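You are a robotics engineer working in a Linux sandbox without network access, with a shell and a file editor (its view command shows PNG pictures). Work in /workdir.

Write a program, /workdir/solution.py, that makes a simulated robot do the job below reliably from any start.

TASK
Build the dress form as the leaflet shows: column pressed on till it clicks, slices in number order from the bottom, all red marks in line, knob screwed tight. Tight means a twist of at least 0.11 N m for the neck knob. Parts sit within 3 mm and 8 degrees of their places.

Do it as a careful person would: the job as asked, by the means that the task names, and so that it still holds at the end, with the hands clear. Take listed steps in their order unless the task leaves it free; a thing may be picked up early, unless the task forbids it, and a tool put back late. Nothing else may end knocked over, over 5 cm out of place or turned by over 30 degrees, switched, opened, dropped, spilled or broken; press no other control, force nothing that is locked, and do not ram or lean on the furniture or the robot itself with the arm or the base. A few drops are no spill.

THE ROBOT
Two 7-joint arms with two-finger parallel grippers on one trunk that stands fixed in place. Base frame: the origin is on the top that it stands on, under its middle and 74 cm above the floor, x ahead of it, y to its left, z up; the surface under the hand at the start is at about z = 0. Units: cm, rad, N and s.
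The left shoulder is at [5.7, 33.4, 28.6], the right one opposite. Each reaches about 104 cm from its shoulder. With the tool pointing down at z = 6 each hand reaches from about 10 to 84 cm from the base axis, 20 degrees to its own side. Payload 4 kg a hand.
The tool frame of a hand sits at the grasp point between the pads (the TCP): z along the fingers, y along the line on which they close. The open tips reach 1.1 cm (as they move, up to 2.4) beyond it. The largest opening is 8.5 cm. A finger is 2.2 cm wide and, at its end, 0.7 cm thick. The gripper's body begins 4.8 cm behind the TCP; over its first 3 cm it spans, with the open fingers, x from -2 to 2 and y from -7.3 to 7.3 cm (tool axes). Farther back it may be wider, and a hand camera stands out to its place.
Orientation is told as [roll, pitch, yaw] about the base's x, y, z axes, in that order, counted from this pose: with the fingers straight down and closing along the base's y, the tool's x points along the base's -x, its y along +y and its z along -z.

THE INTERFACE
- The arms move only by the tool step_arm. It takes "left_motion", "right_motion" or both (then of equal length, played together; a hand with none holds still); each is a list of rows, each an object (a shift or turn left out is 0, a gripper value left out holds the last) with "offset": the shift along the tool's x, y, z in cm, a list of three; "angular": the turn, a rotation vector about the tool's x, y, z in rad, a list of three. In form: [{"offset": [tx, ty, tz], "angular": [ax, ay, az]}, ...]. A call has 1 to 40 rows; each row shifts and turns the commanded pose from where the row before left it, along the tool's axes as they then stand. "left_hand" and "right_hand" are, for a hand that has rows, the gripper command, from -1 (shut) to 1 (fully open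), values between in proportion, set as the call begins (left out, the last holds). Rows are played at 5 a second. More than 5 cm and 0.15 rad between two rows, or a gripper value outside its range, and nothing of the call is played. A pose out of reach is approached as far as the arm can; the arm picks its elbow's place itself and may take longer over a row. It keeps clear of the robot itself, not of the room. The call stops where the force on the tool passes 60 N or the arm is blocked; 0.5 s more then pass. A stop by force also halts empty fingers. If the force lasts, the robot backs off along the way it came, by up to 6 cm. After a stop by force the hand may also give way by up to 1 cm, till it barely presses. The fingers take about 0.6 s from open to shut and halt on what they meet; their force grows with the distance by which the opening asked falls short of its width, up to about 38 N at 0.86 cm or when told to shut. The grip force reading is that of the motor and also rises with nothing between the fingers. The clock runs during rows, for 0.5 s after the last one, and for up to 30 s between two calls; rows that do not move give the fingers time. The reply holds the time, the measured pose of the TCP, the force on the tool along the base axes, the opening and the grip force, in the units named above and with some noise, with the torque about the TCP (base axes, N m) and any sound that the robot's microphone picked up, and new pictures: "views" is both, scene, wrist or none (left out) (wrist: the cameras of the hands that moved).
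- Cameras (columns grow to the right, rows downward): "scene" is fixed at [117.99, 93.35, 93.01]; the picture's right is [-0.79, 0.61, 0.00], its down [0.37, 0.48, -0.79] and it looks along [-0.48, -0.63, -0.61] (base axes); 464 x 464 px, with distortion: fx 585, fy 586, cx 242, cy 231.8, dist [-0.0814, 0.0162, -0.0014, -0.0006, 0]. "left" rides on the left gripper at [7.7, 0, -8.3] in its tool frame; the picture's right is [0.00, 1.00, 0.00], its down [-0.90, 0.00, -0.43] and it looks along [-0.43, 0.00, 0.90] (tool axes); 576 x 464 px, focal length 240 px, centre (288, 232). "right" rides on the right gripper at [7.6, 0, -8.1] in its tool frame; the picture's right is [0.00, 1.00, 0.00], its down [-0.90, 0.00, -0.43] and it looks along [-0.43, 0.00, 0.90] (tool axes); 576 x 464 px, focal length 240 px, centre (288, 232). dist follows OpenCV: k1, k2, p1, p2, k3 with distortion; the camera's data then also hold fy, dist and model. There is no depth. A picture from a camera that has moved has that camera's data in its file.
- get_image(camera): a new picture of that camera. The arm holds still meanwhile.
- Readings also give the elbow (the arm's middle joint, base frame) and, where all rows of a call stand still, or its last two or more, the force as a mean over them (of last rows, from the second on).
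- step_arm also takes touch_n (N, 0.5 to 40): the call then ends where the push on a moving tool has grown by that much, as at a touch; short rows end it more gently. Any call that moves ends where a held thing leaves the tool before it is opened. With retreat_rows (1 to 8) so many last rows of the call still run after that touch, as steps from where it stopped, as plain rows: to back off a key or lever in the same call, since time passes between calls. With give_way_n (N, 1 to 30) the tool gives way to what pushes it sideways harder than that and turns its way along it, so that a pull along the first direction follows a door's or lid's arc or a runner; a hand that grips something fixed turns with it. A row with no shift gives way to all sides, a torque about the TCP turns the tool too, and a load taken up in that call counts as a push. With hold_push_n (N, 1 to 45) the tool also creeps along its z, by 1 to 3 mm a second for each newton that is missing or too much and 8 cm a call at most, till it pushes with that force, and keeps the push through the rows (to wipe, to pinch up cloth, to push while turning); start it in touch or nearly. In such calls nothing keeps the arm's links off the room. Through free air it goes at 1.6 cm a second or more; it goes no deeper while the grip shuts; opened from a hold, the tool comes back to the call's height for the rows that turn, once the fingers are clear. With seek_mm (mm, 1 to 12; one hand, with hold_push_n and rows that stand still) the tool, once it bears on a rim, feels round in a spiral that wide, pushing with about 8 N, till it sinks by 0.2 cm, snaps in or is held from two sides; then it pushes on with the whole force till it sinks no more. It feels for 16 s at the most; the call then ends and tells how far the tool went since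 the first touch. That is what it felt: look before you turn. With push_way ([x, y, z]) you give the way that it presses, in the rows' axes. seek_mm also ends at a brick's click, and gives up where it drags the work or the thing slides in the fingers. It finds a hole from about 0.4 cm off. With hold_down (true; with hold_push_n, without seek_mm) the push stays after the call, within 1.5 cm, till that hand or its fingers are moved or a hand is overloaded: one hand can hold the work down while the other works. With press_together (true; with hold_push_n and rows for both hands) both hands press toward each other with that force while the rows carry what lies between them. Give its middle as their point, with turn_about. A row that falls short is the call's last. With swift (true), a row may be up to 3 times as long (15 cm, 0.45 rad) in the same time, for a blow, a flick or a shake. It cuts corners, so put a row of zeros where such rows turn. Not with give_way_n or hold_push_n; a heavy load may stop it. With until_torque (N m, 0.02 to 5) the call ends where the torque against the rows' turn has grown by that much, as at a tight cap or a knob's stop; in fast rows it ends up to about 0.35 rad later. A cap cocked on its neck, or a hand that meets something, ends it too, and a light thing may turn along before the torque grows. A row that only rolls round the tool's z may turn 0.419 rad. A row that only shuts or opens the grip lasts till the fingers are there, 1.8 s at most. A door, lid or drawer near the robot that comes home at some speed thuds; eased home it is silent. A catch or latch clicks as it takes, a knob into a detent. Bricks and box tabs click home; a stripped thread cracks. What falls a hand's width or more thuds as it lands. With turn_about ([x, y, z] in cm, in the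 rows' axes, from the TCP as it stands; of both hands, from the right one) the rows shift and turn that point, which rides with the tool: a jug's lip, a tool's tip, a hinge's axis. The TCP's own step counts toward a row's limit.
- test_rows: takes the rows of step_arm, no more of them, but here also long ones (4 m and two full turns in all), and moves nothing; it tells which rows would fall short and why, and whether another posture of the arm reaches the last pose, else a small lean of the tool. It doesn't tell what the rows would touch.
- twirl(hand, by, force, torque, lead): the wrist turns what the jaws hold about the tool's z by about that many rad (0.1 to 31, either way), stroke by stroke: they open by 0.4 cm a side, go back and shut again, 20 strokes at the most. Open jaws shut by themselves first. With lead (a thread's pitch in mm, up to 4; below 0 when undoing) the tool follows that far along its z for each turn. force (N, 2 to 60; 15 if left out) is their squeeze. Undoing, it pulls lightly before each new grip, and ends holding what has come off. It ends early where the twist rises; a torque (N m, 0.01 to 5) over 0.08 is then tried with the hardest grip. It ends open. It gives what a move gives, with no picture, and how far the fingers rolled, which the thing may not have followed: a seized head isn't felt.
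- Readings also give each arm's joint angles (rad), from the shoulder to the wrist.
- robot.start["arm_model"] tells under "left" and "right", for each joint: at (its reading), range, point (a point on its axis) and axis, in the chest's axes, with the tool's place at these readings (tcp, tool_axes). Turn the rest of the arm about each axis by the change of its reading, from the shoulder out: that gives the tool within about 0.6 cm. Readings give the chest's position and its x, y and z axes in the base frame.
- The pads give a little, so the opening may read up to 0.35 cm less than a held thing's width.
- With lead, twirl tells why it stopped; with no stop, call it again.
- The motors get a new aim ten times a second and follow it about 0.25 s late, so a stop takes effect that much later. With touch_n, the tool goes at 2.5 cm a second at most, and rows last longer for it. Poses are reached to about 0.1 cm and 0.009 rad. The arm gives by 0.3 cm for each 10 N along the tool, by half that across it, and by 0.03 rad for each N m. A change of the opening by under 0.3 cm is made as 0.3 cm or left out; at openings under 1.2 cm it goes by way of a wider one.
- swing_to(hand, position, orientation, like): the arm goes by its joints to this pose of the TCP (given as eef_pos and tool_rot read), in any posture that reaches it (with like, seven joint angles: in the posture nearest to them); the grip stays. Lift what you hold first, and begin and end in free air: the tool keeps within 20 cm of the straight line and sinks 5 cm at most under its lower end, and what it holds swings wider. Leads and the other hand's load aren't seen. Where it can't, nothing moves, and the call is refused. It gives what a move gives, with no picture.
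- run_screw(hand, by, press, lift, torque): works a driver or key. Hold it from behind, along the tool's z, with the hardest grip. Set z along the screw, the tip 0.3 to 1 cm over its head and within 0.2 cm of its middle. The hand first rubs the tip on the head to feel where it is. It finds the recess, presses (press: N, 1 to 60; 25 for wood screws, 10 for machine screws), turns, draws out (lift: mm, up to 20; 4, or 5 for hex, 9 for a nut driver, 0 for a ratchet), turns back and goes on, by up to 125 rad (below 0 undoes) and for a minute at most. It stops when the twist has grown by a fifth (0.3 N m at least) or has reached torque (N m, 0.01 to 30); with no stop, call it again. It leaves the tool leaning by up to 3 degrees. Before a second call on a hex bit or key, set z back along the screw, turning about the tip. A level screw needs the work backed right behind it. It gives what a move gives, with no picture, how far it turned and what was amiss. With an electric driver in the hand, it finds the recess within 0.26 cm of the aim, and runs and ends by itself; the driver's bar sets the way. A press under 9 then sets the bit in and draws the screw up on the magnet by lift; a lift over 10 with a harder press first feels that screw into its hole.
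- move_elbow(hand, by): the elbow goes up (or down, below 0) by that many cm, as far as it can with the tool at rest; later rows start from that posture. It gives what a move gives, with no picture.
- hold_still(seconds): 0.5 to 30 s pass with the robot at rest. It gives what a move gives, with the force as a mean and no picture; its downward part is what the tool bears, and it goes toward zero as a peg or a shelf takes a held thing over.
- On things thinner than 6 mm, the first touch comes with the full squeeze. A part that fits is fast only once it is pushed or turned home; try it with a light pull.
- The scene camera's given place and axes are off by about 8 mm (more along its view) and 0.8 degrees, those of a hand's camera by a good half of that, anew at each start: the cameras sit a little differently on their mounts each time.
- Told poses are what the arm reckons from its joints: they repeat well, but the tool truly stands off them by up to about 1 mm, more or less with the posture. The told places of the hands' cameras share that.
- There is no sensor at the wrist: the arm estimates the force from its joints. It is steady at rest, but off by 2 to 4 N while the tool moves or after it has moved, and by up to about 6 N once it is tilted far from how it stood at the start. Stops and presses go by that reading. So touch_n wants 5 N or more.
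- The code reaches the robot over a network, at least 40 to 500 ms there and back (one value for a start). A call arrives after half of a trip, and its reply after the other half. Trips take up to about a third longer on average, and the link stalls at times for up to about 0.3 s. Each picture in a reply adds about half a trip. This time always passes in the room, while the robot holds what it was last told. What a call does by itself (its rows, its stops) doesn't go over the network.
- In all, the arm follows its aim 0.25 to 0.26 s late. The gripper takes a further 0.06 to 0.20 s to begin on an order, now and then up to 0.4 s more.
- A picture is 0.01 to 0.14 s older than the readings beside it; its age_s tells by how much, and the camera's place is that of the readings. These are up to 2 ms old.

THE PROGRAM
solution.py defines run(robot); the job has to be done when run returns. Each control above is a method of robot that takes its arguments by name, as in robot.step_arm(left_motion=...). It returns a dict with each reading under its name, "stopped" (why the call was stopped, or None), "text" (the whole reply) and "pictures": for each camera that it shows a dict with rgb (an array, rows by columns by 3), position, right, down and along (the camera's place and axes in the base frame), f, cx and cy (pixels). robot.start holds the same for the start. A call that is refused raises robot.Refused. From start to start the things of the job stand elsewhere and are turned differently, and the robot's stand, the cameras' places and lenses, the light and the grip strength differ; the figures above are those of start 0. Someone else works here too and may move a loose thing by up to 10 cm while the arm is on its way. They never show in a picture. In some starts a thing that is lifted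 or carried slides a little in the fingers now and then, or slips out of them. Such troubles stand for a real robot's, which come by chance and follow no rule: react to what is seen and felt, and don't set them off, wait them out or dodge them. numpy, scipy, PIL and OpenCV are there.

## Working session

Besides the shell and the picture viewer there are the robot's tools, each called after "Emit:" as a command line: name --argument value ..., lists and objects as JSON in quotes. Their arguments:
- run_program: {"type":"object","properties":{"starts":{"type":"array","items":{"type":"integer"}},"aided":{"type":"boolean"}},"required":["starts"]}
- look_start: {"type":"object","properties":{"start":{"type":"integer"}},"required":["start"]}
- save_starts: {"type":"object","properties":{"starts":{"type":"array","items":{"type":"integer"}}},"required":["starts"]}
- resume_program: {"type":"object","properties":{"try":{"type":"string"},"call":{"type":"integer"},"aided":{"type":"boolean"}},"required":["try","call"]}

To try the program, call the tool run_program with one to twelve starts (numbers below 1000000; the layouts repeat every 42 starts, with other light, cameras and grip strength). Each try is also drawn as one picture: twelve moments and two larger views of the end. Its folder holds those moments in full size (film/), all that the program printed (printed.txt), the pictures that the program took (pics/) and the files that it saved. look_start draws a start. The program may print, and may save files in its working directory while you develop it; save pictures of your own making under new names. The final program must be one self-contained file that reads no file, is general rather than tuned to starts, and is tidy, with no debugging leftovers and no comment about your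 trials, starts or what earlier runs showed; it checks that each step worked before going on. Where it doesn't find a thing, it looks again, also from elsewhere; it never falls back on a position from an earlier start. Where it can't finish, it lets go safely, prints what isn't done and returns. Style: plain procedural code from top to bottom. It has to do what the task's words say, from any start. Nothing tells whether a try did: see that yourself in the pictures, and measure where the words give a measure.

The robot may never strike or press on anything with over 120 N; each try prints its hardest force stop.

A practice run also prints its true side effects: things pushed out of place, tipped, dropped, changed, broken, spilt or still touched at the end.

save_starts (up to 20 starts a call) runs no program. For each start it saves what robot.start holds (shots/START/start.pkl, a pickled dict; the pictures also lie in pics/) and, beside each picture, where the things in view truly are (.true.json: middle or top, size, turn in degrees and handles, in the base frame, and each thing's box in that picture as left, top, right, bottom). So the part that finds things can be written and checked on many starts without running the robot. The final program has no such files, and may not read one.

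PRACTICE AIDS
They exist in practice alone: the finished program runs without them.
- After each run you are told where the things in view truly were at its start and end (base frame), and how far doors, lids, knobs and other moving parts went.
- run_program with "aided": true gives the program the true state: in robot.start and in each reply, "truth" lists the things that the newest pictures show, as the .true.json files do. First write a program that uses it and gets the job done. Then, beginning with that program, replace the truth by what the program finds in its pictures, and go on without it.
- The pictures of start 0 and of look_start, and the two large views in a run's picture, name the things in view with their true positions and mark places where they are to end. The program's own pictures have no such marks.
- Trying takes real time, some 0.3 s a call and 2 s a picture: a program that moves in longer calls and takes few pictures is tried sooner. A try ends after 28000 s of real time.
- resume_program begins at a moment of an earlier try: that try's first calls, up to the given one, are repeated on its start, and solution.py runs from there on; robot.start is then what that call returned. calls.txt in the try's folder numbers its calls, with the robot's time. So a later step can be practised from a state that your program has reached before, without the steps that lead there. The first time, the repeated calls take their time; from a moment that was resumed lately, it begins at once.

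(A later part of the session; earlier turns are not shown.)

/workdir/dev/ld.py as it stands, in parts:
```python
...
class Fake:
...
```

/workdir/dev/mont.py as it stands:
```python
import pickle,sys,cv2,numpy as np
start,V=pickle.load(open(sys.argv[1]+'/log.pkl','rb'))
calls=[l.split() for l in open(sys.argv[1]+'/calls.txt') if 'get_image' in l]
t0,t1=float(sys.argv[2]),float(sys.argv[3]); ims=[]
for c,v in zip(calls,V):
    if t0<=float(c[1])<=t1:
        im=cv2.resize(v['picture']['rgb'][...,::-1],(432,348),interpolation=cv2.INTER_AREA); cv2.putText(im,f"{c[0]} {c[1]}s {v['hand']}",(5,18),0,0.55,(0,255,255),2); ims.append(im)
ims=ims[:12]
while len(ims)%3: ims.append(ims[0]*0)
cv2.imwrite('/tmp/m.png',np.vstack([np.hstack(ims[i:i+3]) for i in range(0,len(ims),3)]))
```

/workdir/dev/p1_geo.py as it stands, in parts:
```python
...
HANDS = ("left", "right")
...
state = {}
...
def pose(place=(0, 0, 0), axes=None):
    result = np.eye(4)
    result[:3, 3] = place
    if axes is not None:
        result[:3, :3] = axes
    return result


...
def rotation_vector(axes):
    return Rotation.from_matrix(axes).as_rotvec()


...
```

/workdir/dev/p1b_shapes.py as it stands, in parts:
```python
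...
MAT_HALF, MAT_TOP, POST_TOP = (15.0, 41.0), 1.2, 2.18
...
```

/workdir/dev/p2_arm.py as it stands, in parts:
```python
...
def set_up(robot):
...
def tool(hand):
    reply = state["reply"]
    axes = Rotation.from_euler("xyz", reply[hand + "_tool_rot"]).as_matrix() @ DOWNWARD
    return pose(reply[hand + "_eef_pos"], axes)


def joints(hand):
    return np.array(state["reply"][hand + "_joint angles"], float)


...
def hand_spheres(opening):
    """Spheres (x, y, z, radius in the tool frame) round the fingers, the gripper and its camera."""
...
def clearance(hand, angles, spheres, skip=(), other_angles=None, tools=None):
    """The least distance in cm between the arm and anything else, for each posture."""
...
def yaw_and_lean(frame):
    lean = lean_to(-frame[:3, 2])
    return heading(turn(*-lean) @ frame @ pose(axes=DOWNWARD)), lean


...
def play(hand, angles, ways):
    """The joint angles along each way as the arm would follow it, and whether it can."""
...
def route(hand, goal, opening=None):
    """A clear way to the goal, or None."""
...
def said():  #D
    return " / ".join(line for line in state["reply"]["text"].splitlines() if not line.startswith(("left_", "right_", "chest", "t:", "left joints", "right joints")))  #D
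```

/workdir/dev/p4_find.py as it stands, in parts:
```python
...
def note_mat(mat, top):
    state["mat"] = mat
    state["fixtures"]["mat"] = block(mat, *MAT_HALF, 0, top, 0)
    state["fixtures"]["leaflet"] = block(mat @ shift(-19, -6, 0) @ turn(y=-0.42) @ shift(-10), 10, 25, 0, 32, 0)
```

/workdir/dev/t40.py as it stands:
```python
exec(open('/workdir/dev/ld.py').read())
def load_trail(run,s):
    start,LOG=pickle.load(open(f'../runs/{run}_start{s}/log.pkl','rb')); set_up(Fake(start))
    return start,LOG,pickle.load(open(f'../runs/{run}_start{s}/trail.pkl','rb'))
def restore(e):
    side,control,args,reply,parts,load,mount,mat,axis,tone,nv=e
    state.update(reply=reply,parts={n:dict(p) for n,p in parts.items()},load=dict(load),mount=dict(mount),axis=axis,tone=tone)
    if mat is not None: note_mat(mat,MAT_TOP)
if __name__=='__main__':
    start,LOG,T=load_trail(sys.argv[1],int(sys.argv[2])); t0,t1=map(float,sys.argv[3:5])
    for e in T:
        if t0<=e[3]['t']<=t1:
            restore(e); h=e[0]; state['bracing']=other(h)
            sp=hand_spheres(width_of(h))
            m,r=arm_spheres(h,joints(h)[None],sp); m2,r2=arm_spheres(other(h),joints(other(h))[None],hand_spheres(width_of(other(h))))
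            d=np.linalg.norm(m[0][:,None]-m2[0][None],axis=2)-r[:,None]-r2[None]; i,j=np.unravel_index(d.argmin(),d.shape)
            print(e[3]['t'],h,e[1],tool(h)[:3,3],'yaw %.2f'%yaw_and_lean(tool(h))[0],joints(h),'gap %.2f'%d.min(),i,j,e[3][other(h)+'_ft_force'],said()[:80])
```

```bash
cd /workdir/dev; cat > t42.py <<'EOF'
exec(open('/workdir/dev/t40.py').read().split("if __name__")[0])
def frames_of(start,rows):
    F=[];f=start
    for r in rows:
        f=f@pose(r['offset'],Rotation.from_rotvec(r.get('angular',[0,0,0])).as_matrix()); F.append(f)
    return np.array(F)
if __name__=='__main__':
  start,LOG,T=load_trail('016',16)
  i=[k for k,e in enumerate(T) if e[3]['t']==123.8][0]
  restore(T[i-1]); h='left'; print(joints(h),tool(h)[:3,3])
  F=frames_of(tool(h),T[i][2]['left_motion'])
  tr,g=play(h,joints(h),F[None]); 
  gaps=clearance(h,tr[0],hand_spheres(8.5),tools=F)
  for f,q,gp in zip(F,tr[0],gaps): print(f[:3,3].round(1),'yaw %.2f'%yaw_and_lean(f)[0],np.linalg.norm(yaw_and_lean(f)[1]).round(2),q,gp.round(1))
  way=route(h,F[-1],8.5); tr,g=play(h,joints(h),way[None]); print(tr[0][::3],clearance(h,tr[0],hand_spheres(8.5),tools=way))
EOF
OMP_NUM_THREADS=1 python3 t42.py
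```

```text
[-0.485  0.358 -0.021  1.311  0.01   1.473  2.803] [46.95 53.94 34.03]
[47.  51.3 32.9] yaw 0.92 0.04 [-0.435  0.305 -0.013  1.42  -0.     1.377  2.643] 9.0
[47.  48.6 31.8] yaw 1.04 0.08 [-0.377  0.259 -0.01   1.522 -0.001  1.283  2.472] 9.0
[47.1 45.9 30.7] yaw 1.15 0.12 [-0.311  0.219 -0.01   1.615  0.01   1.191  2.287] 9.0
[47.1 43.3 29.6] yaw 1.27 0.15 [-0.239  0.187 -0.015  1.698  0.036  1.105  2.083] 9.0
[47.2 40.6 28.5] yaw 1.39 0.19 [-0.16   0.164 -0.023  1.77   0.077  1.026  1.858] 9.0
[47.2 37.9 27.4] yaw 1.50 0.23 [-0.09   0.146 -0.033  1.839  0.108  0.944  1.644] 9.0
[47.3 35.3 26.3] yaw 1.62 0.27 [-0.012  0.136 -0.044  1.9    0.158  0.867  1.406] 9.0
[47.3 32.6 25.2] yaw 1.73 0.31 [ 0.076  0.137 -0.054  1.951  0.231  0.801  1.139] 9.0
[47.4 29.9 24.1] yaw 1.85 0.35 [ 0.175  0.15  -0.059  1.99   0.326  0.752  0.848] 9.0
[47.4 27.3 23. ] yaw 1.97 0.38 [ 0.286  0.176 -0.055  2.016  0.434  0.722  0.54 ] 9.0
[47.4 24.6 21.9] yaw 2.08 0.42 [ 0.393  0.203 -0.04   2.042  0.531  0.685  0.248] 9.0
[47.5 21.9 20.8] yaw 2.20 0.46 [ 0.509  0.241 -0.014  2.057  0.634  0.664 -0.049] 9.0
[47.5 19.3 19.7] yaw 2.31 0.5 [ 0.63   0.288  0.02   2.058  0.727  0.661 -0.338] 9.0
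[47.6 16.6 18.6] yaw 2.43 0.54 [ 0.747  0.345  0.058  2.045  0.8    0.673 -0.604] 9.0
[47.6 13.9 17.5] yaw 2.55 0.58 [ 0.854  0.41   0.094  2.015  0.846  0.696 -0.838] 9.0
[47.7 11.2 16.4] yaw 2.66 0.61 [ 0.951  0.469  0.135  1.991  0.888  0.699 -1.06 ] 9.0
[47.7  8.6 15.3] yaw 2.78 0.65 [ 1.04   0.535  0.173  1.953  0.912  0.712 -1.26 ] 9.0
[47.8  5.9 14.2] yaw 2.89 0.69 [ 1.119  0.606  0.207  1.902  0.916  0.735 -1.435] 8.3
[47.8  3.2 13.1] yaw 3.01 0.73 [ 1.186  0.68   0.236  1.835  0.901  0.768 -1.587] 7.3
[47.8  0.6 12. ] yaw 3.13 0.77 [ 1.243  0.757  0.261  1.754  0.871  0.811 -1.716] 5.9
[47.9 -2.1 10.9] yaw -3.04 0.81 [ 1.298  0.829  0.291  1.681  0.852  0.836 -1.85 ] 4.8
[47.9 -4.8  9.8] yaw -2.92 0.84 [ 1.343  0.904  0.317  1.594  0.822  0.873 -1.969] 4.0
[48.  -7.4  8.7] yaw -2.81 0.88 [ 1.38   0.983  0.341  1.491  0.785  0.923 -2.074] 2.2
[ 48.  -10.1   7.6] yaw -2.69 0.92 [ 1.408  1.066  0.363  1.371  0.742  0.987 -2.166] 0.8
[ 48.  -10.1   7.6] yaw -2.69 0.92 [ 1.408  1.066  0.363  1.371  0.742  0.987 -2.166] 0.8
[ 48.  -10.1   7.6] yaw -2.69 0.92 [ 1.408  1.066  0.363  1.371  0.742  0.987 -2.166] 0.8
[[-0.487  0.357 -0.02   1.31   0.01   1.474  2.803]
 [-0.487  0.357 -0.02   1.31   0.01   1.474  2.803]
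 [-0.428  0.305 -0.012  1.421  0.009  1.377  2.635]
 [-0.231  0.189 -0.013  1.695  0.046  1.108  2.072]
 [ 0.001  0.14  -0.042  1.895  0.176  0.877  1.384]
 [ 0.289  0.176 -0.051  2.016  0.433  0.722  0.541]
 [ 0.636  0.295  0.021  2.048  0.722  0.68  -0.337]
 [ 0.952  0.474  0.134  1.983  0.879  0.711 -1.053]
 [ 1.186  0.683  0.235  1.825  0.888  0.778 -1.574]
 [ 1.343  0.908  0.318  1.583  0.81   0.884 -1.957]
 [ 1.41   1.067  0.367  1.371  0.738  0.985 -2.164]
 [ 1.41   1.067  0.367  1.371  0.738  0.985 -2.164]] [9.    9.    9.    9.    9.    9.    9.    9.    9.    9.    9.    9.    9.    9.    9.    9.    9.    9.    9.    9.    9.    9.    8.979 8.218 7.265 5.911 4.805 4.061 2.292
 0.765 0.765 0.765 0.765 0.765 0.765]
```

```bash
cd /workdir/dev; cat > t43.py <<'EOF'
exec(open('/workdir/dev/t42.py').read().split("if __name__")[0])
R=[]
for s in (1,2,4,9,16,18,3,6,8,10,12,15):
    start,LOG,T=load_trail('016',s)
    for i in range(1,len(T)):
        h,c,a,rep=T[i][:4]
        if c!='step_arm' or rep['stopped'] or len(a[h+'_motion'])<4 or 'hold_push_n' in a: continue
        state['reply']=T[i-1][3]; q0=joints(h); F=frames_of(tool(h),a[h+'_motion'])
        tr,g=play(h,q0,F[None]); state['reply']=rep
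        R.append((s,rep['t'],h,q0,tr[0],joints(h),F,rep['t']-T[i-1][3]['t'],said()))
pickle.dump(R,open('/tmp/moves.pkl','wb'))
dev=np.array([np.abs(r[4][-1]-r[5]).max() for r in R]); print(len(R),[(t,(dev>t).sum()) for t in (0.02,0.05,0.1,0.2,0.4,0.8)])
for k in np.argsort(-dev)[:32]:
    s,t,h,q0,tr,q1,F,dt,txt=R[k]
    print(s,t,h[0],len(F),'dt %.1f'%dt,'dev %.2f'%dev[k],'q3 pred %.2f real %.2f'%(tr[-1,2],q1[2]),'min q2 %.2f q4 %.2f..%.2f q6 %.2f..%.2f |q5| %.2f |q7| %.2f step %.2f'%(tr[:,1].min(),tr[:,3].min(),tr[:,3].max(),tr[:,5].min(),tr[:,5].max(),np.abs(tr[:,4]).max(),np.abs(tr[:,6]).max(),np.abs(np.diff(tr,axis=0)).max()),txt[:40])
EOF
OMP_NUM_THREADS=1 python3 t43.py
```

```text
Traceback (most recent call last):
  File "/workdir/dev/t43.py", line 1, in <module>
    exec(open('/workdir/dev/t42.py').read().split("if __name__")[0])
    ~~~~^^^^^^^^^^^^^^^^^^^^^^^^^^^^^^^^^^^^^^^^^^^^^^^^^^^^^^^^^^^^
  File "<string>", line 1
    exec(open('/workdir/dev/t40.py').read().split("
                                                  ^
SyntaxError: unterminated string literal (detected at line 1)
```

```bash
cd /workdir/dev; cat > tl.py <<'EOF'
exec(open('/workdir/dev/ld.py').read())
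def load_trail(run,s):
    start,LOG=pickle.load(open(f'../runs/{run}_start{s}/log.pkl','rb')); set_up(Fake(start))
    return start,LOG,pickle.load(open(f'../runs/{run}_start{s}/trail.pkl','rb'))
def restore(e):
    side,control,args,reply,parts,load,mount,mat,axis,tone,nv=e
    state.update(reply=reply,parts={n:dict(p) for n,p in parts.items()},load=dict(load),mount=dict(mount),axis=axis,tone=tone)
    if mat is not None: note_mat(mat,MAT_TOP)
def frames_of(start,rows):
    F=[];f=start
    for r in rows:
        f=f@pose(r['offset'],Rotation.from_rotvec(r.get('angular',[0,0,0])).as_matrix()); F.append(f)
    return np.array(F)
EOF
sed -i '1s#.*#exec(open("/workdir/dev/tl.py").read())#' t43.py; OMP_NUM_THREADS=1 python3 t43.py
```

```text
2696 [(0.02, np.int64(367)), (0.05, np.int64(55)), (0.1, np.int64(41)), (0.2, np.int64(14)), (0.4, np.int64(3)), (0.8, np.int64(2))]
16 123.8 l 26 dt 6.5 dev 1.18 q3 pred 0.36 real 1.30 min q2 0.14 q4 1.37..2.06 q6 0.66..1.38 |q5| 0.92 |q7| 2.64 step 0.31 the left forearm leant on something, up 
16 920.1 l 16 dt 4.5 dev 0.86 q3 pred -0.07 real 0.79 min q2 0.21 q4 1.22..1.50 q6 1.43..1.52 |q5| 0.03 |q7| 1.79 step 0.24 hardest press of base, trunk or arm so f
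3 1099.1 l 9 dt 4.5 dev 0.56 q3 pred 0.41 real -0.16 min q2 0.07 q4 1.31..1.81 q6 1.00..1.49 |q5| 0.63 |q7| 1.35 step 0.26 
15 926.6 l 15 dt 4.8 dev 0.40 q3 pred 0.03 real 0.43 min q2 0.26 q4 0.73..1.44 q6 1.44..1.72 |q5| 0.02 |q7| 1.45 step 0.23 
8 665.2 l 21 dt 5.0 dev 0.38 q3 pred -0.03 real 0.35 min q2 0.26 q4 0.98..1.45 q6 1.44..1.60 |q5| 0.07 |q7| 1.76 step 0.21 
4 766.8 r 6 dt 3.0 dev 0.37 q3 pred 0.14 real -0.23 min q2 0.57 q4 1.89..1.91 q6 0.58..0.72 |q5| 0.76 |q7| 0.85 step 0.22 
1 650.2 r 6 dt 3.2 dev 0.34 q3 pred 0.55 real 0.66 min q2 0.91 q4 0.95..1.60 q6 0.25..1.07 |q5| 0.15 |q7| 1.77 step 0.29 
8 539.3 l 16 dt 4.1 dev 0.34 q3 pred 0.04 real 0.38 min q2 0.41 q4 0.80..1.61 q6 1.05..1.39 |q5| 0.22 |q7| 1.05 step 0.23 
1 690.3 l 9 dt 3.5 dev 0.32 q3 pred 0.13 real 0.45 min q2 0.28 q4 1.57..1.82 q6 0.84..0.94 |q5| 0.13 |q7| 1.59 step 0.24 
6 110.4 l 16 dt 4.8 dev 0.27 q3 pred 0.06 real 0.34 min q2 0.38 q4 0.59..1.41 q6 1.32..1.62 |q5| 0.16 |q7| 2.49 step 0.23 
18 132.1 l 12 dt 24.3 dev 0.26 q3 pred 0.53 real 0.78 min q2 0.37 q4 1.89..2.23 q6 0.66..0.95 |q5| 0.73 |q7| 2.09 step 0.26 
4 725.8 l 6 dt 2.4 dev 0.24 q3 pred 0.36 real 0.13 min q2 0.64 q4 1.04..1.70 q6 0.86..1.60 |q5| 0.27 |q7| 0.19 step 0.25 
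8 551.8 l 16 dt 3.9 dev 0.22 q3 pred -0.16 real -0.38 min q2 0.41 q4 0.81..1.38 q6 1.13..1.31 |q5| 0.23 |q7| 1.41 step 0.21 
6 774.6 r 9 dt 3.0 dev 0.22 q3 pred -0.52 real -0.74 min q2 0.63 q4 1.40..2.03 q6 0.60..1.08 |q5| 1.14 |q7| 2.04 step 0.29 
8 274.1 r 4 dt 2.2 dev 0.19 q3 pred 0.20 real 0.39 min q2 0.93 q4 0.93..1.08 q6 1.11..1.22 |q5| 0.19 |q7| 1.12 step 0.21 
9 539.0 r 16 dt 4.3 dev 0.19 q3 pred 0.08 real -0.11 min q2 0.23 q4 1.28..2.06 q6 0.63..1.36 |q5| 0.19 |q7| 1.44 step 0.24 
1 116.2 r 11 dt 3.5 dev 0.19 q3 pred -0.46 real -0.65 min q2 0.37 q4 1.91..2.15 q6 0.32..0.58 |q5| 2.34 |q7| 1.63 step 0.48 
12 611.2 r 4 dt 2.8 dev 0.18 q3 pred -0.13 real 0.05 min q2 0.52 q4 1.91..1.94 q6 0.70..0.71 |q5| 0.11 |q7| 1.61 step 0.25 
1 1112.5 r 4 dt 2.1 dev 0.18 q3 pred 0.21 real 0.39 min q2 0.71 q4 1.53..1.58 q6 0.85..0.91 |q5| 0.01 |q7| 1.72 step 0.22 
18 736.3 r 14 dt 7.7 dev 0.18 q3 pred -0.03 real -0.21 min q2 0.43 q4 1.80..1.89 q6 0.74..1.09 |q5| 0.54 |q7| 2.19 step 0.25 
6 196.2 l 6 dt 3.1 dev 0.18 q3 pred -0.25 real -0.41 min q2 0.78 q4 1.43..1.69 q6 0.63..0.92 |q5| 0.88 |q7| 2.53 step 0.25 
6 762.0 r 23 dt 35.2 dev 0.17 q3 pred 0.88 real 0.81 min q2 0.56 q4 1.21..2.05 q6 0.30..1.37 |q5| 0.56 |q7| 2.29 step 0.24 
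16 806.4 r 7 dt 8.8 dev 0.17 q3 pred -0.33 real -0.51 min q2 0.64 q4 1.67..1.87 q6 0.70..0.84 |q5| 0.74 |q7| 2.09 step 0.23 hardest press of base, trunk or arm so f
15 482.4 l 4 dt 2.4 dev 0.17 q3 pred -0.23 real -0.06 min q2 0.99 q4 0.90..0.97 q6 1.20..1.24 |q5| 0.21 |q7| 1.63 step 0.20 
18 456.8 r 9 dt 3.1 dev 0.17 q3 pred -0.48 real -0.65 min q2 0.62 q4 1.37..2.10 q6 0.49..1.10 |q5| 1.21 |q7| 2.19 step 0.34 
6 201.8 l 7 dt 5.6 dev 0.17 q3 pred 0.24 real 0.41 min q2 0.76 q4 1.18..1.65 q6 0.60..1.14 |q5| 0.62 |q7| 2.18 step 0.23 
18 820.7 r 7 dt 4.2 dev 0.16 q3 pred 0.43 real 0.58 min q2 0.59 q4 1.56..2.02 q6 0.50..0.93 |q5| 0.82 |q7| 0.57 step 0.29 
1 1425.5 r 6 dt 2.7 dev 0.15 q3 pred -0.05 real 0.11 min q2 0.32 q4 0.83..1.51 q6 0.91..1.56 |q5| 0.39 |q7| 1.29 step 0.26 
4 397.6 r 7 dt 2.7 dev 0.15 q3 pred 0.46 real 0.61 min q2 0.77 q4 1.34..1.75 q6 0.47..0.97 |q5| 1.23 |q7| 2.04 step 0.34 
16 432.9 l 4 dt 2.7 dev 0.14 q3 pred -0.20 real -0.06 min q2 0.56 q4 1.83..1.92 q6 0.66..0.74 |q5| 0.17 |q7| 0.89 step 0.21 hardest press of base, trunk or arm so f
1 585.1 l 21 dt 5.2 dev 0.13 q3 pred 0.61 real 0.74 min q2 0.35 q4 1.37..2.27 q6 0.75..1.44 |q5| 0.39 |q7| 3.01 step 0.19 
15 192.0 r 6 dt 5.5 dev 0.13 q3 pred 0.18 real 0.05 min q2 0.84 q4 0.66..1.34 q6 0.70..1.38 |q5| 0.31 |q7| 1.37 step 0.28 
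```

```bash
cd /workdir/dev; cat > t44.py <<'EOF'
import pickle,numpy as np
np.set_printoptions(precision=2,suppress=True,linewidth=200)
R=pickle.load(open('/tmp/moves.pkl','rb'))
dev=np.array([np.abs(r[4][-1]-r[5]).max() for r in R])
S=np.array([np.abs(np.diff(np.vstack([r[3],r[4]]),axis=0)).max(axis=0) for r in R])
m=S.max(axis=1)
for lo,hi in zip([0,.1,.14,.16,.18,.19,.2,.21,.22,.24,.26,.3],[.1,.14,.16,.18,.19,.2,.21,.22,.24,.26,.3,2]):
    k=(m>=lo)&(m<hi); print(lo,hi,k.sum(),'max dev',dev[k].max().round(2),'n>0.06',(dev[k]>0.06).sum())
for k in np.argsort(-dev)[:45]: print(R[k][0],R[k][1],R[k][2][0],'dev %.2f'%dev[k],S[k],'real-pred',R[k][5]-R[k][4][-1])
EOF
python3 t44.py
```

```text
0 0.1 1442 max dev 0.1 n>0.06 1
0.1 0.14 563 max dev 0.13 n>0.06 4
0.14 0.16 197 max dev 0.05 n>0.06 0
0.16 0.18 156 max dev 0.04 n>0.06 0
0.18 0.19 63 max dev 0.13 n>0.06 1
0.19 0.2 62 max dev 0.05 n>0.06 0
0.2 0.21 35 max dev 0.17 n>0.06 1
0.21 0.22 32 max dev 0.38 n>0.06 5
0.22 0.24 46 max dev 0.86 n>0.06 13
0.24 0.26 39 max dev 0.32 n>0.06 6
0.26 0.3 30 max dev 0.56 n>0.06 7
0.3 2 31 max dev 1.18 n>0.06 10
16 123.8 l dev 1.18 [0.12 0.08 0.04 0.12 0.11 0.1  0.31] real-pred [ 0.37  0.33  0.94  0.01 -1.18 -0.1   0.82]
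16 920.1 l dev 0.86 [0.08 0.04 0.01 0.06 0.01 0.02 0.24] real-pred [ 0.51  0.06  0.86  0.01 -0.35  0.05  0.3 ]
3 1099.1 l dev 0.56 [0.12 0.1  0.07 0.14 0.13 0.13 0.26] real-pred [-0.37 -0.   -0.56 -0.01  0.2  -0.01 -0.18]
15 926.6 l dev 0.40 [0.1  0.09 0.02 0.16 0.01 0.07 0.23] real-pred [ 0.14  0.01  0.4   0.   -0.26  0.02  0.13]
8 665.2 l dev 0.38 [0.07 0.05 0.03 0.08 0.01 0.03 0.21] real-pred [ 0.19  0.01  0.38  0.01 -0.2   0.02  0.13]
4 766.8 r dev 0.37 [0.23 0.07 0.16 0.03 0.13 0.07 0.2 ] real-pred [-0.26  0.02 -0.37 -0.01  0.23  0.17 -0.19]
1 650.2 r dev 0.34 [0.11 0.14 0.08 0.38 0.03 0.35 0.08] real-pred [ 0.06  0.03  0.11  0.   -0.34  0.02  0.29]
8 539.3 l dev 0.34 [0.09 0.11 0.04 0.19 0.03 0.09 0.23] real-pred [ 0.11  0.02  0.34  0.   -0.31  0.02  0.14]
1 690.3 l dev 0.32 [0.11 0.08 0.04 0.08 0.04 0.06 0.25] real-pred [ 0.2   0.03  0.32  0.01 -0.28  0.02  0.24]
6 110.4 l dev 0.27 [0.1  0.11 0.03 0.19 0.04 0.1  0.23] real-pred [ 0.07  0.    0.27  0.   -0.24  0.02  0.09]
18 132.1 l dev 0.26 [0.2  0.11 0.1  0.07 0.18 0.08 0.26] real-pred [ 0.16  0.07  0.26  0.01 -0.21 -0.03  0.21]
4 725.8 l dev 0.24 [0.05 0.13 0.01 0.24 0.01 0.25 0.01] real-pred [-0.1  -0.02 -0.24  0.    0.16 -0.03 -0.11]
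8 551.8 l dev 0.22 [0.1  0.08 0.05 0.11 0.02 0.04 0.21] real-pred [-0.14  0.01 -0.22  0.02  0.09 -0.03 -0.08]
6 774.6 r dev 0.22 [0.21 0.08 0.14 0.16 0.18 0.16 0.29] real-pred [-0.1   0.06 -0.22  0.01  0.19  0.04 -0.14]
8 274.1 r dev 0.19 [0.11 0.07 0.08 0.15 0.02 0.11 0.21] real-pred [ 0.08  0.01  0.19  0.01 -0.17  0.02  0.08]
9 539.0 r dev 0.19 [0.12 0.11 0.04 0.25 0.04 0.15 0.24] real-pred [-0.13  0.01 -0.19 -0.    0.18 -0.02 -0.16]
1 116.2 r dev 0.19 [0.11 0.15 0.14 0.06 0.46 0.15 0.48] real-pred [-0.12  0.06 -0.19 -0.01 -0.1   0.11  0.16]
12 611.2 r dev 0.18 [0.19 0.04 0.09 0.05 0.04 0.05 0.25] real-pred [ 0.13 -0.01  0.18  0.01 -0.14 -0.01  0.14]
1 1112.5 r dev 0.18 [0.16 0.02 0.09 0.05 0.02 0.06 0.23] real-pred [ 0.11  0.02  0.18  0.01 -0.15  0.01  0.12]
18 736.3 r dev 0.18 [0.18 0.08 0.07 0.05 0.13 0.1  0.25] real-pred [-0.13  0.02 -0.18 -0.01  0.14  0.02 -0.13]
6 196.2 l dev 0.18 [0.17 0.07 0.15 0.14 0.14 0.15 0.25] real-pred [-0.09  0.03 -0.15 -0.    0.18 -0.07 -0.13]
6 762.0 r dev 0.17 [0.24 0.07 0.17 0.07 0.1  0.12 0.1 ] real-pred [-0.04 -0.04 -0.07 -0.    0.17  0.03 -0.15]
16 806.4 r dev 0.17 [0.21 0.09 0.12 0.09 0.13 0.09 0.23] real-pred [-0.1   0.04 -0.17 -0.01  0.15  0.04 -0.12]
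15 482.4 l dev 0.17 [0.1  0.06 0.06 0.11 0.02 0.09 0.2 ] real-pred [ 0.07 -0.02  0.17  0.01 -0.15 -0.02  0.08]
18 456.8 r dev 0.17 [0.25 0.09 0.18 0.17 0.21 0.18 0.34] real-pred [-0.08  0.05 -0.17 -0.01  0.15  0.04 -0.11]
6 201.8 l dev 0.17 [0.2  0.09 0.16 0.17 0.12 0.18 0.23] real-pred [ 0.08  0.01  0.17  0.01 -0.13  0.02  0.08]
18 820.7 r dev 0.16 [0.22 0.07 0.17 0.14 0.15 0.14 0.3 ] real-pred [ 0.09  0.03  0.16  0.01 -0.13  0.03  0.11]
1 1425.5 r dev 0.15 [0.07 0.19 0.05 0.39 0.12 0.31 0.12] real-pred [ 0.11 -0.    0.15  0.   -0.07  0.02  0.05]
4 397.6 r dev 0.15 [0.17 0.06 0.19 0.12 0.32 0.15 0.4 ] real-pred [ 0.07  0.03  0.15 -0.   -0.13  0.05  0.08]
16 432.9 l dev 0.14 [0.2  0.03 0.1  0.09 0.02 0.09 0.23] real-pred [ 0.1  -0.01  0.14 -0.   -0.12 -0.    0.1 ]
1 585.1 l dev 0.13 [0.11 0.03 0.04 0.1  0.07 0.07 0.19] real-pred [ 0.1   0.03  0.13 -0.   -0.07  0.03  0.09]
15 192.0 r dev 0.13 [0.14 0.12 0.12 0.28 0.06 0.25 0.08] real-pred [-0.04 -0.01 -0.13  0.01  0.12 -0.02 -0.04]
1 594.1 l dev 0.13 [0.08 0.1  0.09 0.03 0.11 0.11 0.11] real-pred [ 0.08  0.04  0.13  0.   -0.06  0.03  0.09]
9 517.3 r dev 0.12 [0.13 0.08 0.07 0.13 0.03 0.11 0.22] real-pred [-0.08 -0.02 -0.12 -0.    0.1  -0.02 -0.09]
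2 596.9 r dev 0.12 [0.1  0.18 0.04 0.36 0.02 0.19 0.21] real-pred [-0.06  0.01 -0.12  0.01  0.08 -0.   -0.05]
8 611.1 l dev 0.12 [0.17 0.11 0.03 0.13 0.23 0.11 0.31] real-pred [ 0.09 -0.02  0.12 -0.   -0.09 -0.01  0.08]
16 701.3 r dev 0.12 [0.04 0.16 0.02 0.35 0.01 0.32 0.04] real-pred [-0.05 -0.   -0.12 -0.01  0.1  -0.01 -0.06]
8 490.4 l dev 0.12 [0.13 0.12 0.07 0.23 0.07 0.22 0.11] real-pred [-0.04 -0.   -0.12  0.    0.09 -0.02 -0.04]
9 597.5 r dev 0.11 [0.04 0.03 0.05 0.05 0.06 0.05 0.13] real-pred [-0.03 -0.01 -0.11 -0.    0.1  -0.01 -0.04]
9 302.4 r dev 0.11 [0.1  0.04 0.03 0.11 0.07 0.1  0.04] real-pred [-0.06  0.   -0.1  -0.01  0.11  0.03 -0.1 ]
2 196.0 l dev 0.10 [0.01 0.01 0.03 0.06 0.03 0.01 0.09] real-pred [-0.06  0.04 -0.1  -0.    0.08  0.04 -0.07]
16 838.3 r dev 0.10 [0.04 0.17 0.03 0.31 0.05 0.28 0.08] real-pred [ 0.02 -0.    0.1  -0.   -0.08  0.    0.04]
15 259.9 r dev 0.09 [0.16 0.1  0.08 0.24 0.04 0.19 0.21] real-pred [-0.06  0.02 -0.09 -0.    0.09  0.01 -0.08]
3 488.9 l dev 0.09 [0.09 0.11 0.02 0.22 0.02 0.08 0.09] real-pred [-0.05  0.02 -0.09 -0.01  0.05  0.01 -0.04]
1 1193.1 r dev 0.08 [0.12 0.11 0.07 0.2  0.06 0.22 0.11] real-pred [-0.04  0.   -0.08  0.    0.05 -0.01 -0.03]
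```

```bash
cd /workdir/runs; (sed -n '/^ 69[0-9]/,/^ 78[0-9]/p' 016_start1/printed.txt; echo; sed -n '/^ 5[23][0-9]/,/^ 6[12][0-9]/p' 016_start6/printed.txt; echo;  sed -n '/^ 58[0-9]/,/^ 66[0-9]/p' 016_start4/printed.txt; echo; sed -n '/^ 11[0-9]/,/^ 19[0-9]/p' 016_start1/printed.txt | grep -v REFUSED) | cut -c1-170 | head -90
```

```text
 696.6 pick slice 10 left [41.27 -5.94 1.19 yaw 43.6 tilt 0.5] 0.06 0.94 slant 0.0 open 1.2 cost 1.0
 700.6    close_on failed [2.43 1.13 0.77] 
 710.1 looked again 2 []
 721.5    elbow left 0.7 0.44 (np.float64(0.14696938456699238), np.float64(0.004214551868531771))
 729.0 pick slice 10 right [41.22 -5.82 1.18 yaw 43.4 tilt 0.4] 0.09 0.9 slant 0.0 open 1.2 cost 1.69
 733.0    close_on failed [-1.02 -1.16 -2.51] 
 739.4 looked again 2 []
 746.6 pick slice 10 right [41.22 -5.84 1.19 yaw 43.3 tilt 0.3] 0.02 0.78 slant 0.3 open 1.2 cost 1.81
 752.5    shut 5.75 5.73 35.6 [0.27 0.2  0.59] [1.0, -0.3, 2.4]
 760.6    in hand [-0.32  0.53  0.92] [ -0.74   0.96 -10.17] 0.7
 760.6    stack slice 9 [49.51 10.19 16.88 yaw 157.5 tilt 0.2] [-0.41  0.16 -0.21] 0.94 off axis [-0.39  0.43]
 763.0    steer [-0.23  0.39  0.  ] [ 0.23 -0.39 -1.02]
 765.0    down [ 0.43 -0.79 -1.02] False [-0.4, 1.2, 0.9]
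 770.1    placed [49.50 10.13 18.07 yaw 156.4 tilt 0.0] [-0.08 -0.58 -0.32] 0.91
 780.1 pick slice 11 right [52.46 -4.36 1.20 yaw 129.1 tilt 0.3] 0.04 0.93 slant 0.0 open 1.2 cost 0.98

 527.2 pick slice 11 left [50.23 -4.38 1.25 yaw -26.5 tilt 0.5] 0.03 0.89 slant 0.3 open 1.2 cost 3.21
 532.3    shut 0.0 3.29 25.7 [-0.2   0.61 -0.07] [0.3, 1.7, 0.0]
 533.8    close_on failed [-1.1  -2.09  7.53] 
 550.4 looked again 2 []
 559.7 pick slice 11 left [50.16 -4.43 1.29 yaw -26.3 tilt 0.5] 0.06 0.9 slant 0.12 open 1.2 cost 6.21
 565.0    shut 0.0 3.29 24.6 [ 0.16 -0.06  0.52] [1.4, 1.2, 0.0]
 566.5    close_on failed [-0.84 -0.96  8.62] 
 574.5    elbow left -0.79 -0.06 (np.float64(0.022003314470185723), np.float64(0.0049999987999993336))
 587.0    elbow left 0.87 0.31 (np.float64(0.05407217569903132), np.float64(0.004479330838875381))
 587.0 looked again 2 []
 596.4 pick slice 11 left [50.17 -4.42 1.28 yaw -26.2 tilt 0.5] 0.07 0.9 slant 0.12 open 1.2 cost 9.19
 601.4    shut 3.33 3.29 31.9 [-0.21 -0.1  -0.55] [1.2, 0.9, 2.1]
 608.0    in hand [ 0.84 -0.77  1.87] [12.57  8.94 11.56] 0.77
 608.0    stack slice 10 [51.56 7.19 18.12 yaw 90.8 tilt 0.0] [-0.04  0.05  0.21] 0.91 off axis [0.16 0.54]
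 611.1    steer [ 0.27 -0.63  0.  ] [-0.47  0.63 -1.  ]

 582.2    placed [49.14 2.58 22.88 yaw 135.0 tilt 0.2] [-0.24 -0.21 -0.22] 0.94
 588.4 confirm neck neck 0.65 [72.62 -0.34 1.20 yaw 69.4 tilt 86.5]
 588.4 no glide right [0.74 1.03 0.31 0.99 0.18 0.96 0.91] [68.5 -3.8  6.4]
 607.8 pick neck right [74.05 0.89 1.30 yaw -110.5 tilt 93.3] 0.11 0.68 slant 0.75 open 2.0 cost 10.44
 607.8    NOT CLEAR right False 0.26 [ 0.02  0.97 -0.44  1.79 -2.92  0.36 -2.8 ]
 607.8 no glide right [ 0.02  0.97 -0.44  1.79 -2.92  0.36 -2.8 ] [67.8 -2.9  9. ]
 607.8 no glide right [ 0.02  0.97 -0.44  1.79 -2.92  0.36 -2.8 ] [70.2 -5.3  9. ]
 623.7 confirm neck neck 0.77 [72.56 -0.38 1.20 yaw 15.4 tilt 89.6]
 636.4 pick neck left [73.98 0.71 1.21 yaw -174.1 tilt 90.4] 0.23 0.46 slant 0.9 open 2.0 cost 10.68
 641.7    shut 2.4 2.4 42.7 [ 1.1  -0.6  -0.69] [-1.6, 2.1, -0.2]
 643.1    places 8 fall 0.0
 679.1    elbow left -1.12 -0.33 (np.float64(0.10444297387147873), np.float64(0.003904712669613829))
 679.1    in hand [-0.98 -1.49  1.78] [-20.19 -12.43  -7.44] 0.78
 682.5 put down [57.22 -14.75 1.20 yaw 60.0 tilt 0.0] False [-1.15 -0.31  0.09] [-0.5, 1.7, 2.1]
 690.0 confirm neck neck 0.92 [57.14 -14.79 1.19 yaw 59.4 tilt 0.1]
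 696.5 pick neck left [57.10 -14.79 1.20 yaw 60.8 tilt 0.2] 0.04 0.93 slant 0.0 open 2.0 cost 0.39
 701.6    shut 2.27 2.4 42.7 [-0.63  0.08  0.3 ] [0.1, 0.6, 0.3]
 707.6    far fit neck 0.84 0.94 (np.float64(0.15475690012314683), np.float64(0.033923035288268996))
 707.6    in hand [-1.6   0.37  2.7 ] [ -6.52 -25.34  29.68] 0.94
 707.6    stack slice 14 [49.23 2.59 22.90 yaw 135.0 tilt 0.2] [0.96 0.18 0.04] 0.98 off axis [1.21 0.29]
 710.3    steer [ 0.32  0.79 -0.  ] [-0.12  0.61  0.56]
 714.7    down [ 0.08  0.71 -0.14] False [0.8, 2.0, -0.3]
 719.1    placed [49.18 2.57 24.09 yaw 43.6 tilt 0.1] [-0.52 -0.28 -0.07] 0.69
 725.8 confirm collar collar 0.78 [39.50 -7.15 2.18 yaw -0.1 tilt 0.2]
 732.2 pick collar left [39.50 -7.18 2.18 yaw -0.2 tilt 0.3] 0.03 0.83 slant 0.0 open 2.0 cost 0.65
 736.7    shut 2.57 2.66 42.6 [-0.79 -0.02  1.77] [-0.2, 1.1, -0.7]
 741.5    in hand [ 0.09 -0.09 -0.17] [-3.36 -6.69 -0.09] 0.63
 741.5    stack neck [49.14 2.54 24.09 yaw 42.3 tilt 0.1] [-0.37 -0.25 -0.08] 0.68 off axis [ 0.33 -0.24]
 743.3    steer [ 0.46 -0.1  -0.  ] [-0.46  0.1   1.71]
 745.7    down [-0.16  0.5   0.71] False [-0.6, 1.4, 3.4]
 750.1    placed [49.09 2.64 26.10 yaw -2.9 tilt 0.1] [-0.53  0.95 -0.03] 0.81
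 763.8    elbow right -0.63 -0.36 (np.float64(0.05222457082737654), np.float64(0.0024948203854981326))
 766.8 confirm knob knob 0.88 [13.25 19.76 1.20 yaw -14.4 tilt 0.2]
 766.8 bracing plan left 1.52 [ 1.   -1.57 -1.6 ] 2.32
 766.8 bracing plan right 0.82 [ 0.   -1.39 -1.6 ] 1.8
 770.6 pick knob right [13.23 19.74 1.20 yaw -14.4 tilt 0.2] 0.03 0.82 slant 0.0 open 2.0 cost 0.26
 775.4    shut 2.4 2.48 42.6 [ 0.29 -0.22 -0.11] [-0.4, -1.0, 1.1]
 776.8 no glide right [ 1.14  0.79 -0.52  1.45  0.42  1.02 -0.45] [ 47. -54.  34.]
 787.0    places 12 fall 0.0
 801.9    in hand [ 0.25 -0.42  0.52] [-14.34  -5.91  -9.2 ] 0.83
 805.4 put down [54.40 -14.75 1.20 yaw 0.0 tilt 0.0] True [-1.62 -0.72 -0.39] [-1.1, -1.8, 1.5]
 812.5 confirm knob knob 0.79 [54.31 -14.82 1.22 yaw -46.7 tilt 0.2]
 812.5 bracing plan left 1.96 [ 3.    1.57 -1.6 ] 1.59
 812.5 bracing plan right 0.82 [ 0.   -1.39 -1.6 ] 1.8
 816.4 pick knob right [54.33 -14.80 1.22 yaw -46.6 tilt 0.2] 0.03 0.87 slant 0.0 open 2.0 cost 0.25
 821.0    shut 2.48 2.48 42.4 [ 0.75  0.07 -0.29] [-0.1, -0.9, 0.3]
 830.4 brace left [-0.16  1.31 -0.85  0.89 -0.6   1.83  1.92] (np.float64(0.095904990138191), np.float64(0.002091170589648375))
 834.8    shut 6.59 6.56 42.6 [-0.54  1.05  0.29] [-0.1, 0.4, 0.7]
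 838.5    in hand [-0.11  1.1   0.55] [-7.38 -9.19 18.72] 0.79
 838.5    stack collar [49.00 2.65 26.11 yaw -3.2 tilt 0.1] [-0.93  0.17  0.06] 0.78 off axis [-1.13  0.88]
 840.4    steer [-0.38  0.08 -0.  ] [ 0.38 -0.08  0.04]
 842.5    down [0.38 0.02 6.14] True [-2.9, -1.8, 1.3]
 850.1    first turn 4.6 [ 0.98  0.66  0.64  1.03 -0.37  1.56 -2.06] [ 1.38 -1.18  5.54] [-1.1, -4.1, 4.7] 
 852.9    pull [-0.2  0.4  0.4] [0.3, -4.2, -2.5] 0.8 
 854.5    pull [-0.2  0.3  2. ] [1.3, -3.7, -5.4] 2.9 
 917.1    twirl [ 0.55 -2.97] [ 0.83 -0.83  0.3 ] 3.81 6.59 fingers rolled: 13.439 / strokes: 5
 990.7    twirl [ 0.48 -2.82] [ 1.23 -0.23 -0.5 ] 3.75 6.59 fingers rolled: 15.533 / strokes: 6
1030.1    twirl [-0.14 -0.25] [ 1.13 -0.73  0.1 ] 3.73 6.59 fingers rolled: 4.276 / strokes: 4 / stopped: the twist at the wrist rose to the torque asked for
```

```bash
cd /workdir/dev; python3 mont.py ../runs/016_start6 520 600
```

```text
(no output)
```

View /tmp/m.png

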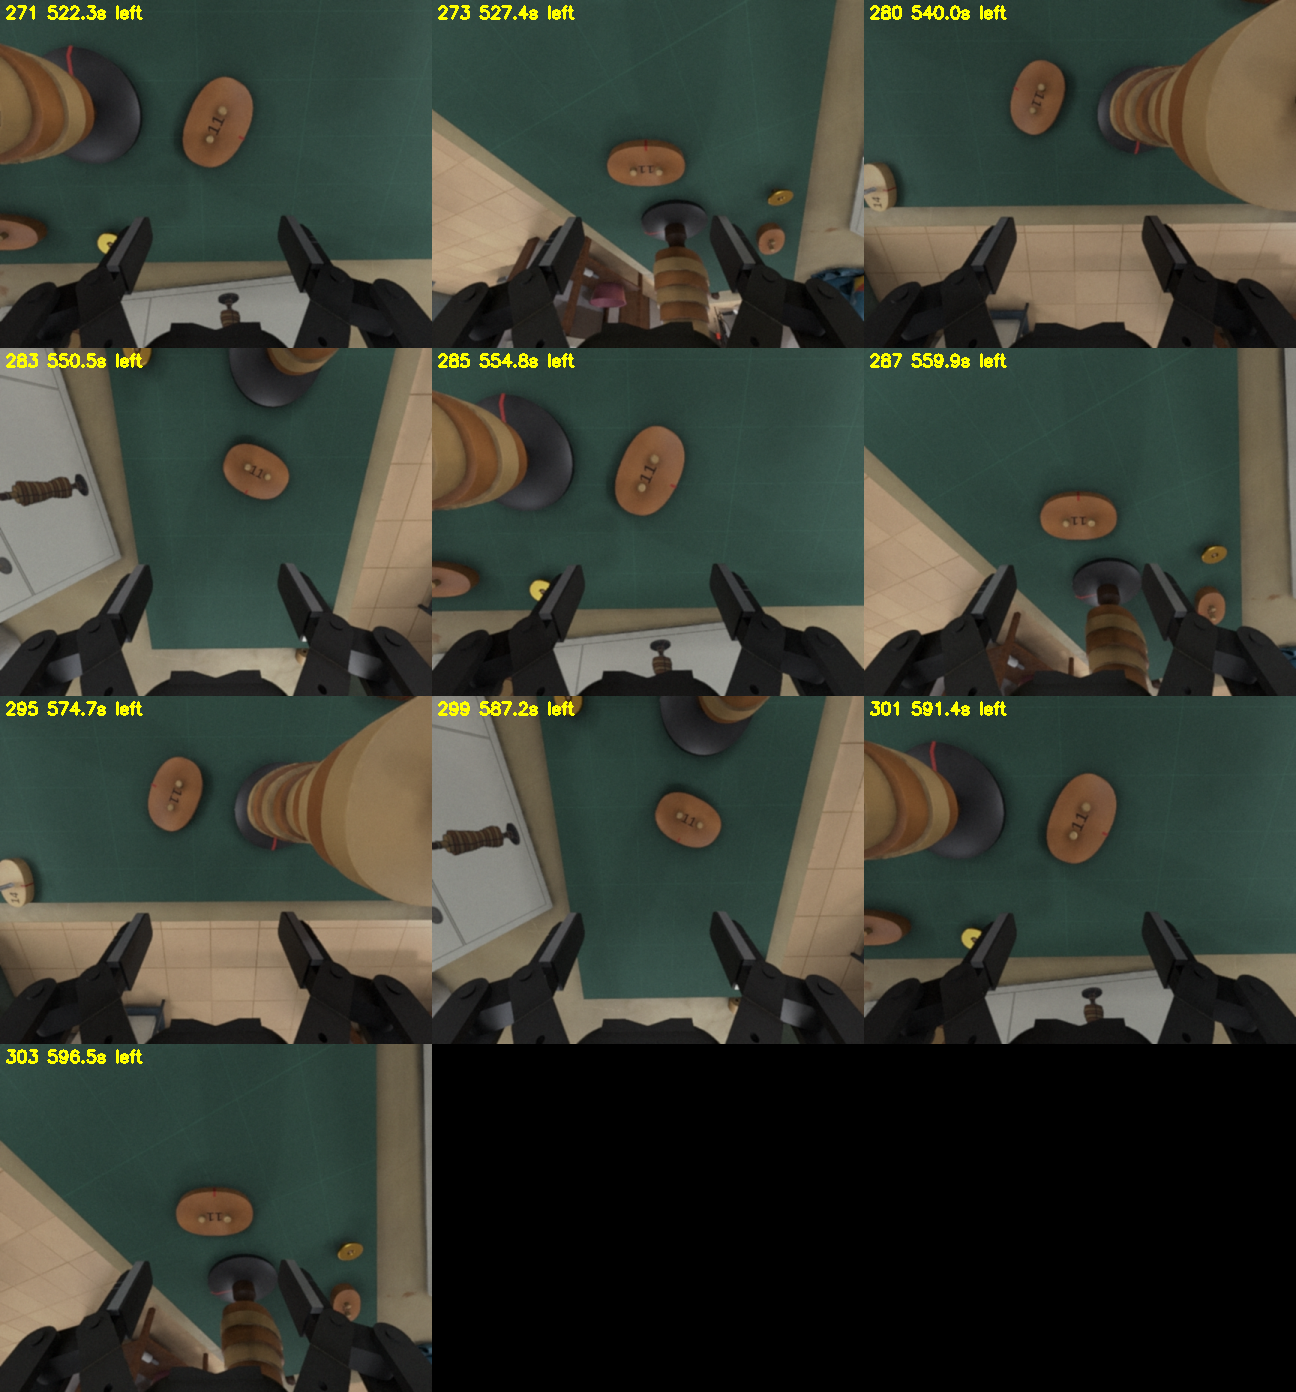

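```bash
cd /workdir/dev; cat > t45.py <<'EOF'
exec(open("/workdir/dev/tl.py").read())
from collections import defaultdict
# after each kind of resetting call: mean residual of the following plain calls under two hypotheses
out=defaultdict(list); noise=[]
for s in (1,2,4,9,16,18,3,6,8,10,12,15):
    start,LOG,T=load_trail('016',s)
    for h in HANDS:
        E=[e for e in T if e[0]==h]
        def meas(e): state['reply']=e[3]; return tool(h)
        plain=lambda e: e[1]=='step_arm' and not e[3]['stopped'] and 'hold_push_n' not in e[2] and 'out of reach' not in e[3]['text']
        i=0; prev=None
        while i<len(E):
            e=E[i]; kind=e[1]+(' stopped' if e[3]['stopped'] else '')+(' push' if 'hold_push_n' in e[2] else '')
            M0=meas(e); C=M0; res=[]; j=i+1
            while j<len(E) and plain(E[j]):
                C=frames_of(C,E[j][2][h+'_motion'])[-1]; res.append(np.r_[(meas(E[j])-C)[:3,3]*10, rotation_vector(meas(E[j])[:3,:3]@C[:3,:3].T)*1000]); j+=1
            if len(res)>=3:
                res=np.array(res); out[kind].append((res[:3].mean(0),len(res))); 
                if kind=='move_elbow' and s==1: print(s,h,e[3]['t'],len(res),np.round(res[:6,:3],1).tolist())
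                if len(res)>25 and s==1: print('long',s,h,e[3]['t'],kind,np.round(res[::5,:3],1).tolist())
                noise+=list(np.diff(res,axis=0)/1.414)
            i=j
for k,v in out.items(): print(k,len(v),'rms of mean residual',np.sqrt(np.mean([x[0]**2 for x in v],axis=0)).round(2))
print('noise',np.std(noise,axis=0).round(2),np.percentile(np.abs(noise),99,axis=0).round(2))
EOF
OMP_NUM_THREADS=1 python3 t45.py | cut -c1-420
```

```text
1 left 28.5 3 [[0.5, 0.0, 0.1], [0.1, -0.2, 1.0], [0.8, -0.2, -0.4]]
1 left 586.4 33 [[-0.4, 0.2, -0.3], [-0.1, -0.1, -0.1], [0.3, -0.0, 0.2], [-0.2, 0.6, 0.3], [0.8, 0.6, 1.2], [0.4, 1.3, 1.0]]
long 1 left 586.4 move_elbow [[-0.4, 0.2, -0.3], [0.4, 1.3, 1.0], [0.7, 0.9, 0.8], [0.7, 0.9, 0.4], [1.2, 1.6, 0.9], [2.0, 0.7, 0.6], [1.7, 1.0, 0.4]]
1 right 58.9 4 [[0.1, 0.2, -0.8], [-0.3, -0.0, -0.9], [0.1, -0.8, -1.2], [-0.6, -0.4, -1.8]]
1 right 85.0 4 [[-0.1, -0.6, 0.2], [-0.1, -0.2, 0.6], [1.2, -0.7, -0.1], [0.7, 0.2, -0.3]]
1 right 118.1 6 [[0.6, -1.1, -0.5], [0.2, 0.1, 0.1], [0.1, 0.1, 0.2], [-0.1, 0.3, 0.5], [-0.2, 0.1, -0.5], [-0.3, 0.4, -0.2]]
1 right 359.9 37 [[0.0, -0.3, -0.1], [-0.2, -0.1, 1.2], [-0.3, -0.6, 0.1], [-0.6, -1.0, 0.2], [0.5, -0.7, -0.2], [1.1, -0.3, 0.3]]
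long 1 right 359.9 move_elbow [[0.0, -0.3, -0.1], [1.1, -0.3, 0.3], [1.2, 0.3, 0.4], [0.3, -0.9, 0.1], [-0.0, -1.7, -0.4], [-0.3, -0.1, 0.5], [0.5, -0.0, 1.2], [-0.1, 0.4, 0.7]]
1 right 455.6 19 [[-0.5, 0.6, 0.2], [-0.5, 0.5, 0.9], [-0.7, 0.1, 0.0], [-1.2, -0.1, -0.0], [-0.9, 0.3, -0.2], [-1.0, 0.1, -0.5]]
1 right 502.8 12 [[-0.1, 0.4, -0.3], [-0.1, -0.5, -0.4], [0.2, 0.0, -0.5], [0.3, 0.0, 0.1], [-0.1, -0.6, -0.5], [1.2, 0.3, 0.6]]
1 right 540.3 13 [[0.2, -0.4, 0.6], [0.6, -0.4, 1.3], [0.5, -0.3, 1.1], [-0.6, -1.0, 0.8], [-0.4, 0.3, 0.5], [-0.1, 0.0, -0.3]]
1 right 662.0 84 [[-1.4, -0.6, -1.2], [-1.6, -0.9, -1.1], [-1.8, -0.7, -1.9], [-1.2, -0.4, -1.1], [-1.4, -0.9, -1.7], [-1.4, -1.1, -1.9]]
long 1 right 662.0 move_elbow [[-1.4, -0.6, -1.2], [-1.4, -1.1, -1.9], [-1.5, -0.4, -1.3], [-2.6, -0.4, -2.1], [-1.6, -0.4, -1.6], [-2.7, -1.1, -1.4], [-2.9, -0.9, -1.6], [-2.5, -0.7, -1.8], [-2.4, -0.4, -2.1], [-2.0, -0.9, -1.5], [-3.1, -0.6, -1.9], [-2.9, 0.1, -1.5], [-2.0, 0.2, -1.4], [-2.1, 0.3, -1.8], [-1.7, 1.4, -0.9], [-2.5, 0.5, -1.3], [-2.5, -0.6, -0.6]]
1 right 953.8 5 [[-0.6, 0.2, -0.7], [0.5, 0.3, 0.1], [0.2, 0.4, 0.3], [0.0, -0.2, 0.4], [0.0, -0.3, 0.1]]
long 1 right 1001.3 step_arm stopped [[0.0, 0.0, -0.1], [-0.6, 0.2, 0.3], [1.2, 1.1, -0.2], [1.4, 1.2, -0.5], [0.5, 0.6, 0.3], [0.6, -0.6, 0.1], [0.9, 0.2, 0.6], [1.2, -0.5, 0.5], [1.5, 0.8, 1.1], [2.3, 1.4, 0.0], [2.6, 0.7, -0.4], [1.3, -0.2, 1.1], [0.9, -0.5, 0.4], [1.7, 1.3, 0.3]]
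move_elbow 120 rms of mean residual [0.51 0.33 0.5  2.52 2.63 2.74]
swing_to 34 rms of mean residual [0.56 0.62 0.72 3.02 2.19 2.82]
step_arm stopped 14 rms of mean residual [0.31 0.2  0.21 1.17 1.06 1.49]
step_arm push 22 rms of mean residual [0.63 0.52 8.25 5.36 3.88 2.21]
twirl stopped 12 rms of mean residual [0.71 0.45 0.33 1.03 1.46 2.4 ]
step_arm 3 rms of mean residual [0.64 0.76 1.01 3.22 3.21 2.56]
step_arm stopped push 2 rms of mean residual [0.27 0.15 0.11 0.38 1.68 0.62]
noise [0.4  0.35 0.54 1.62 1.57 1.79] [1.35 1.09 1.9  5.2  5.01 5.67]
```

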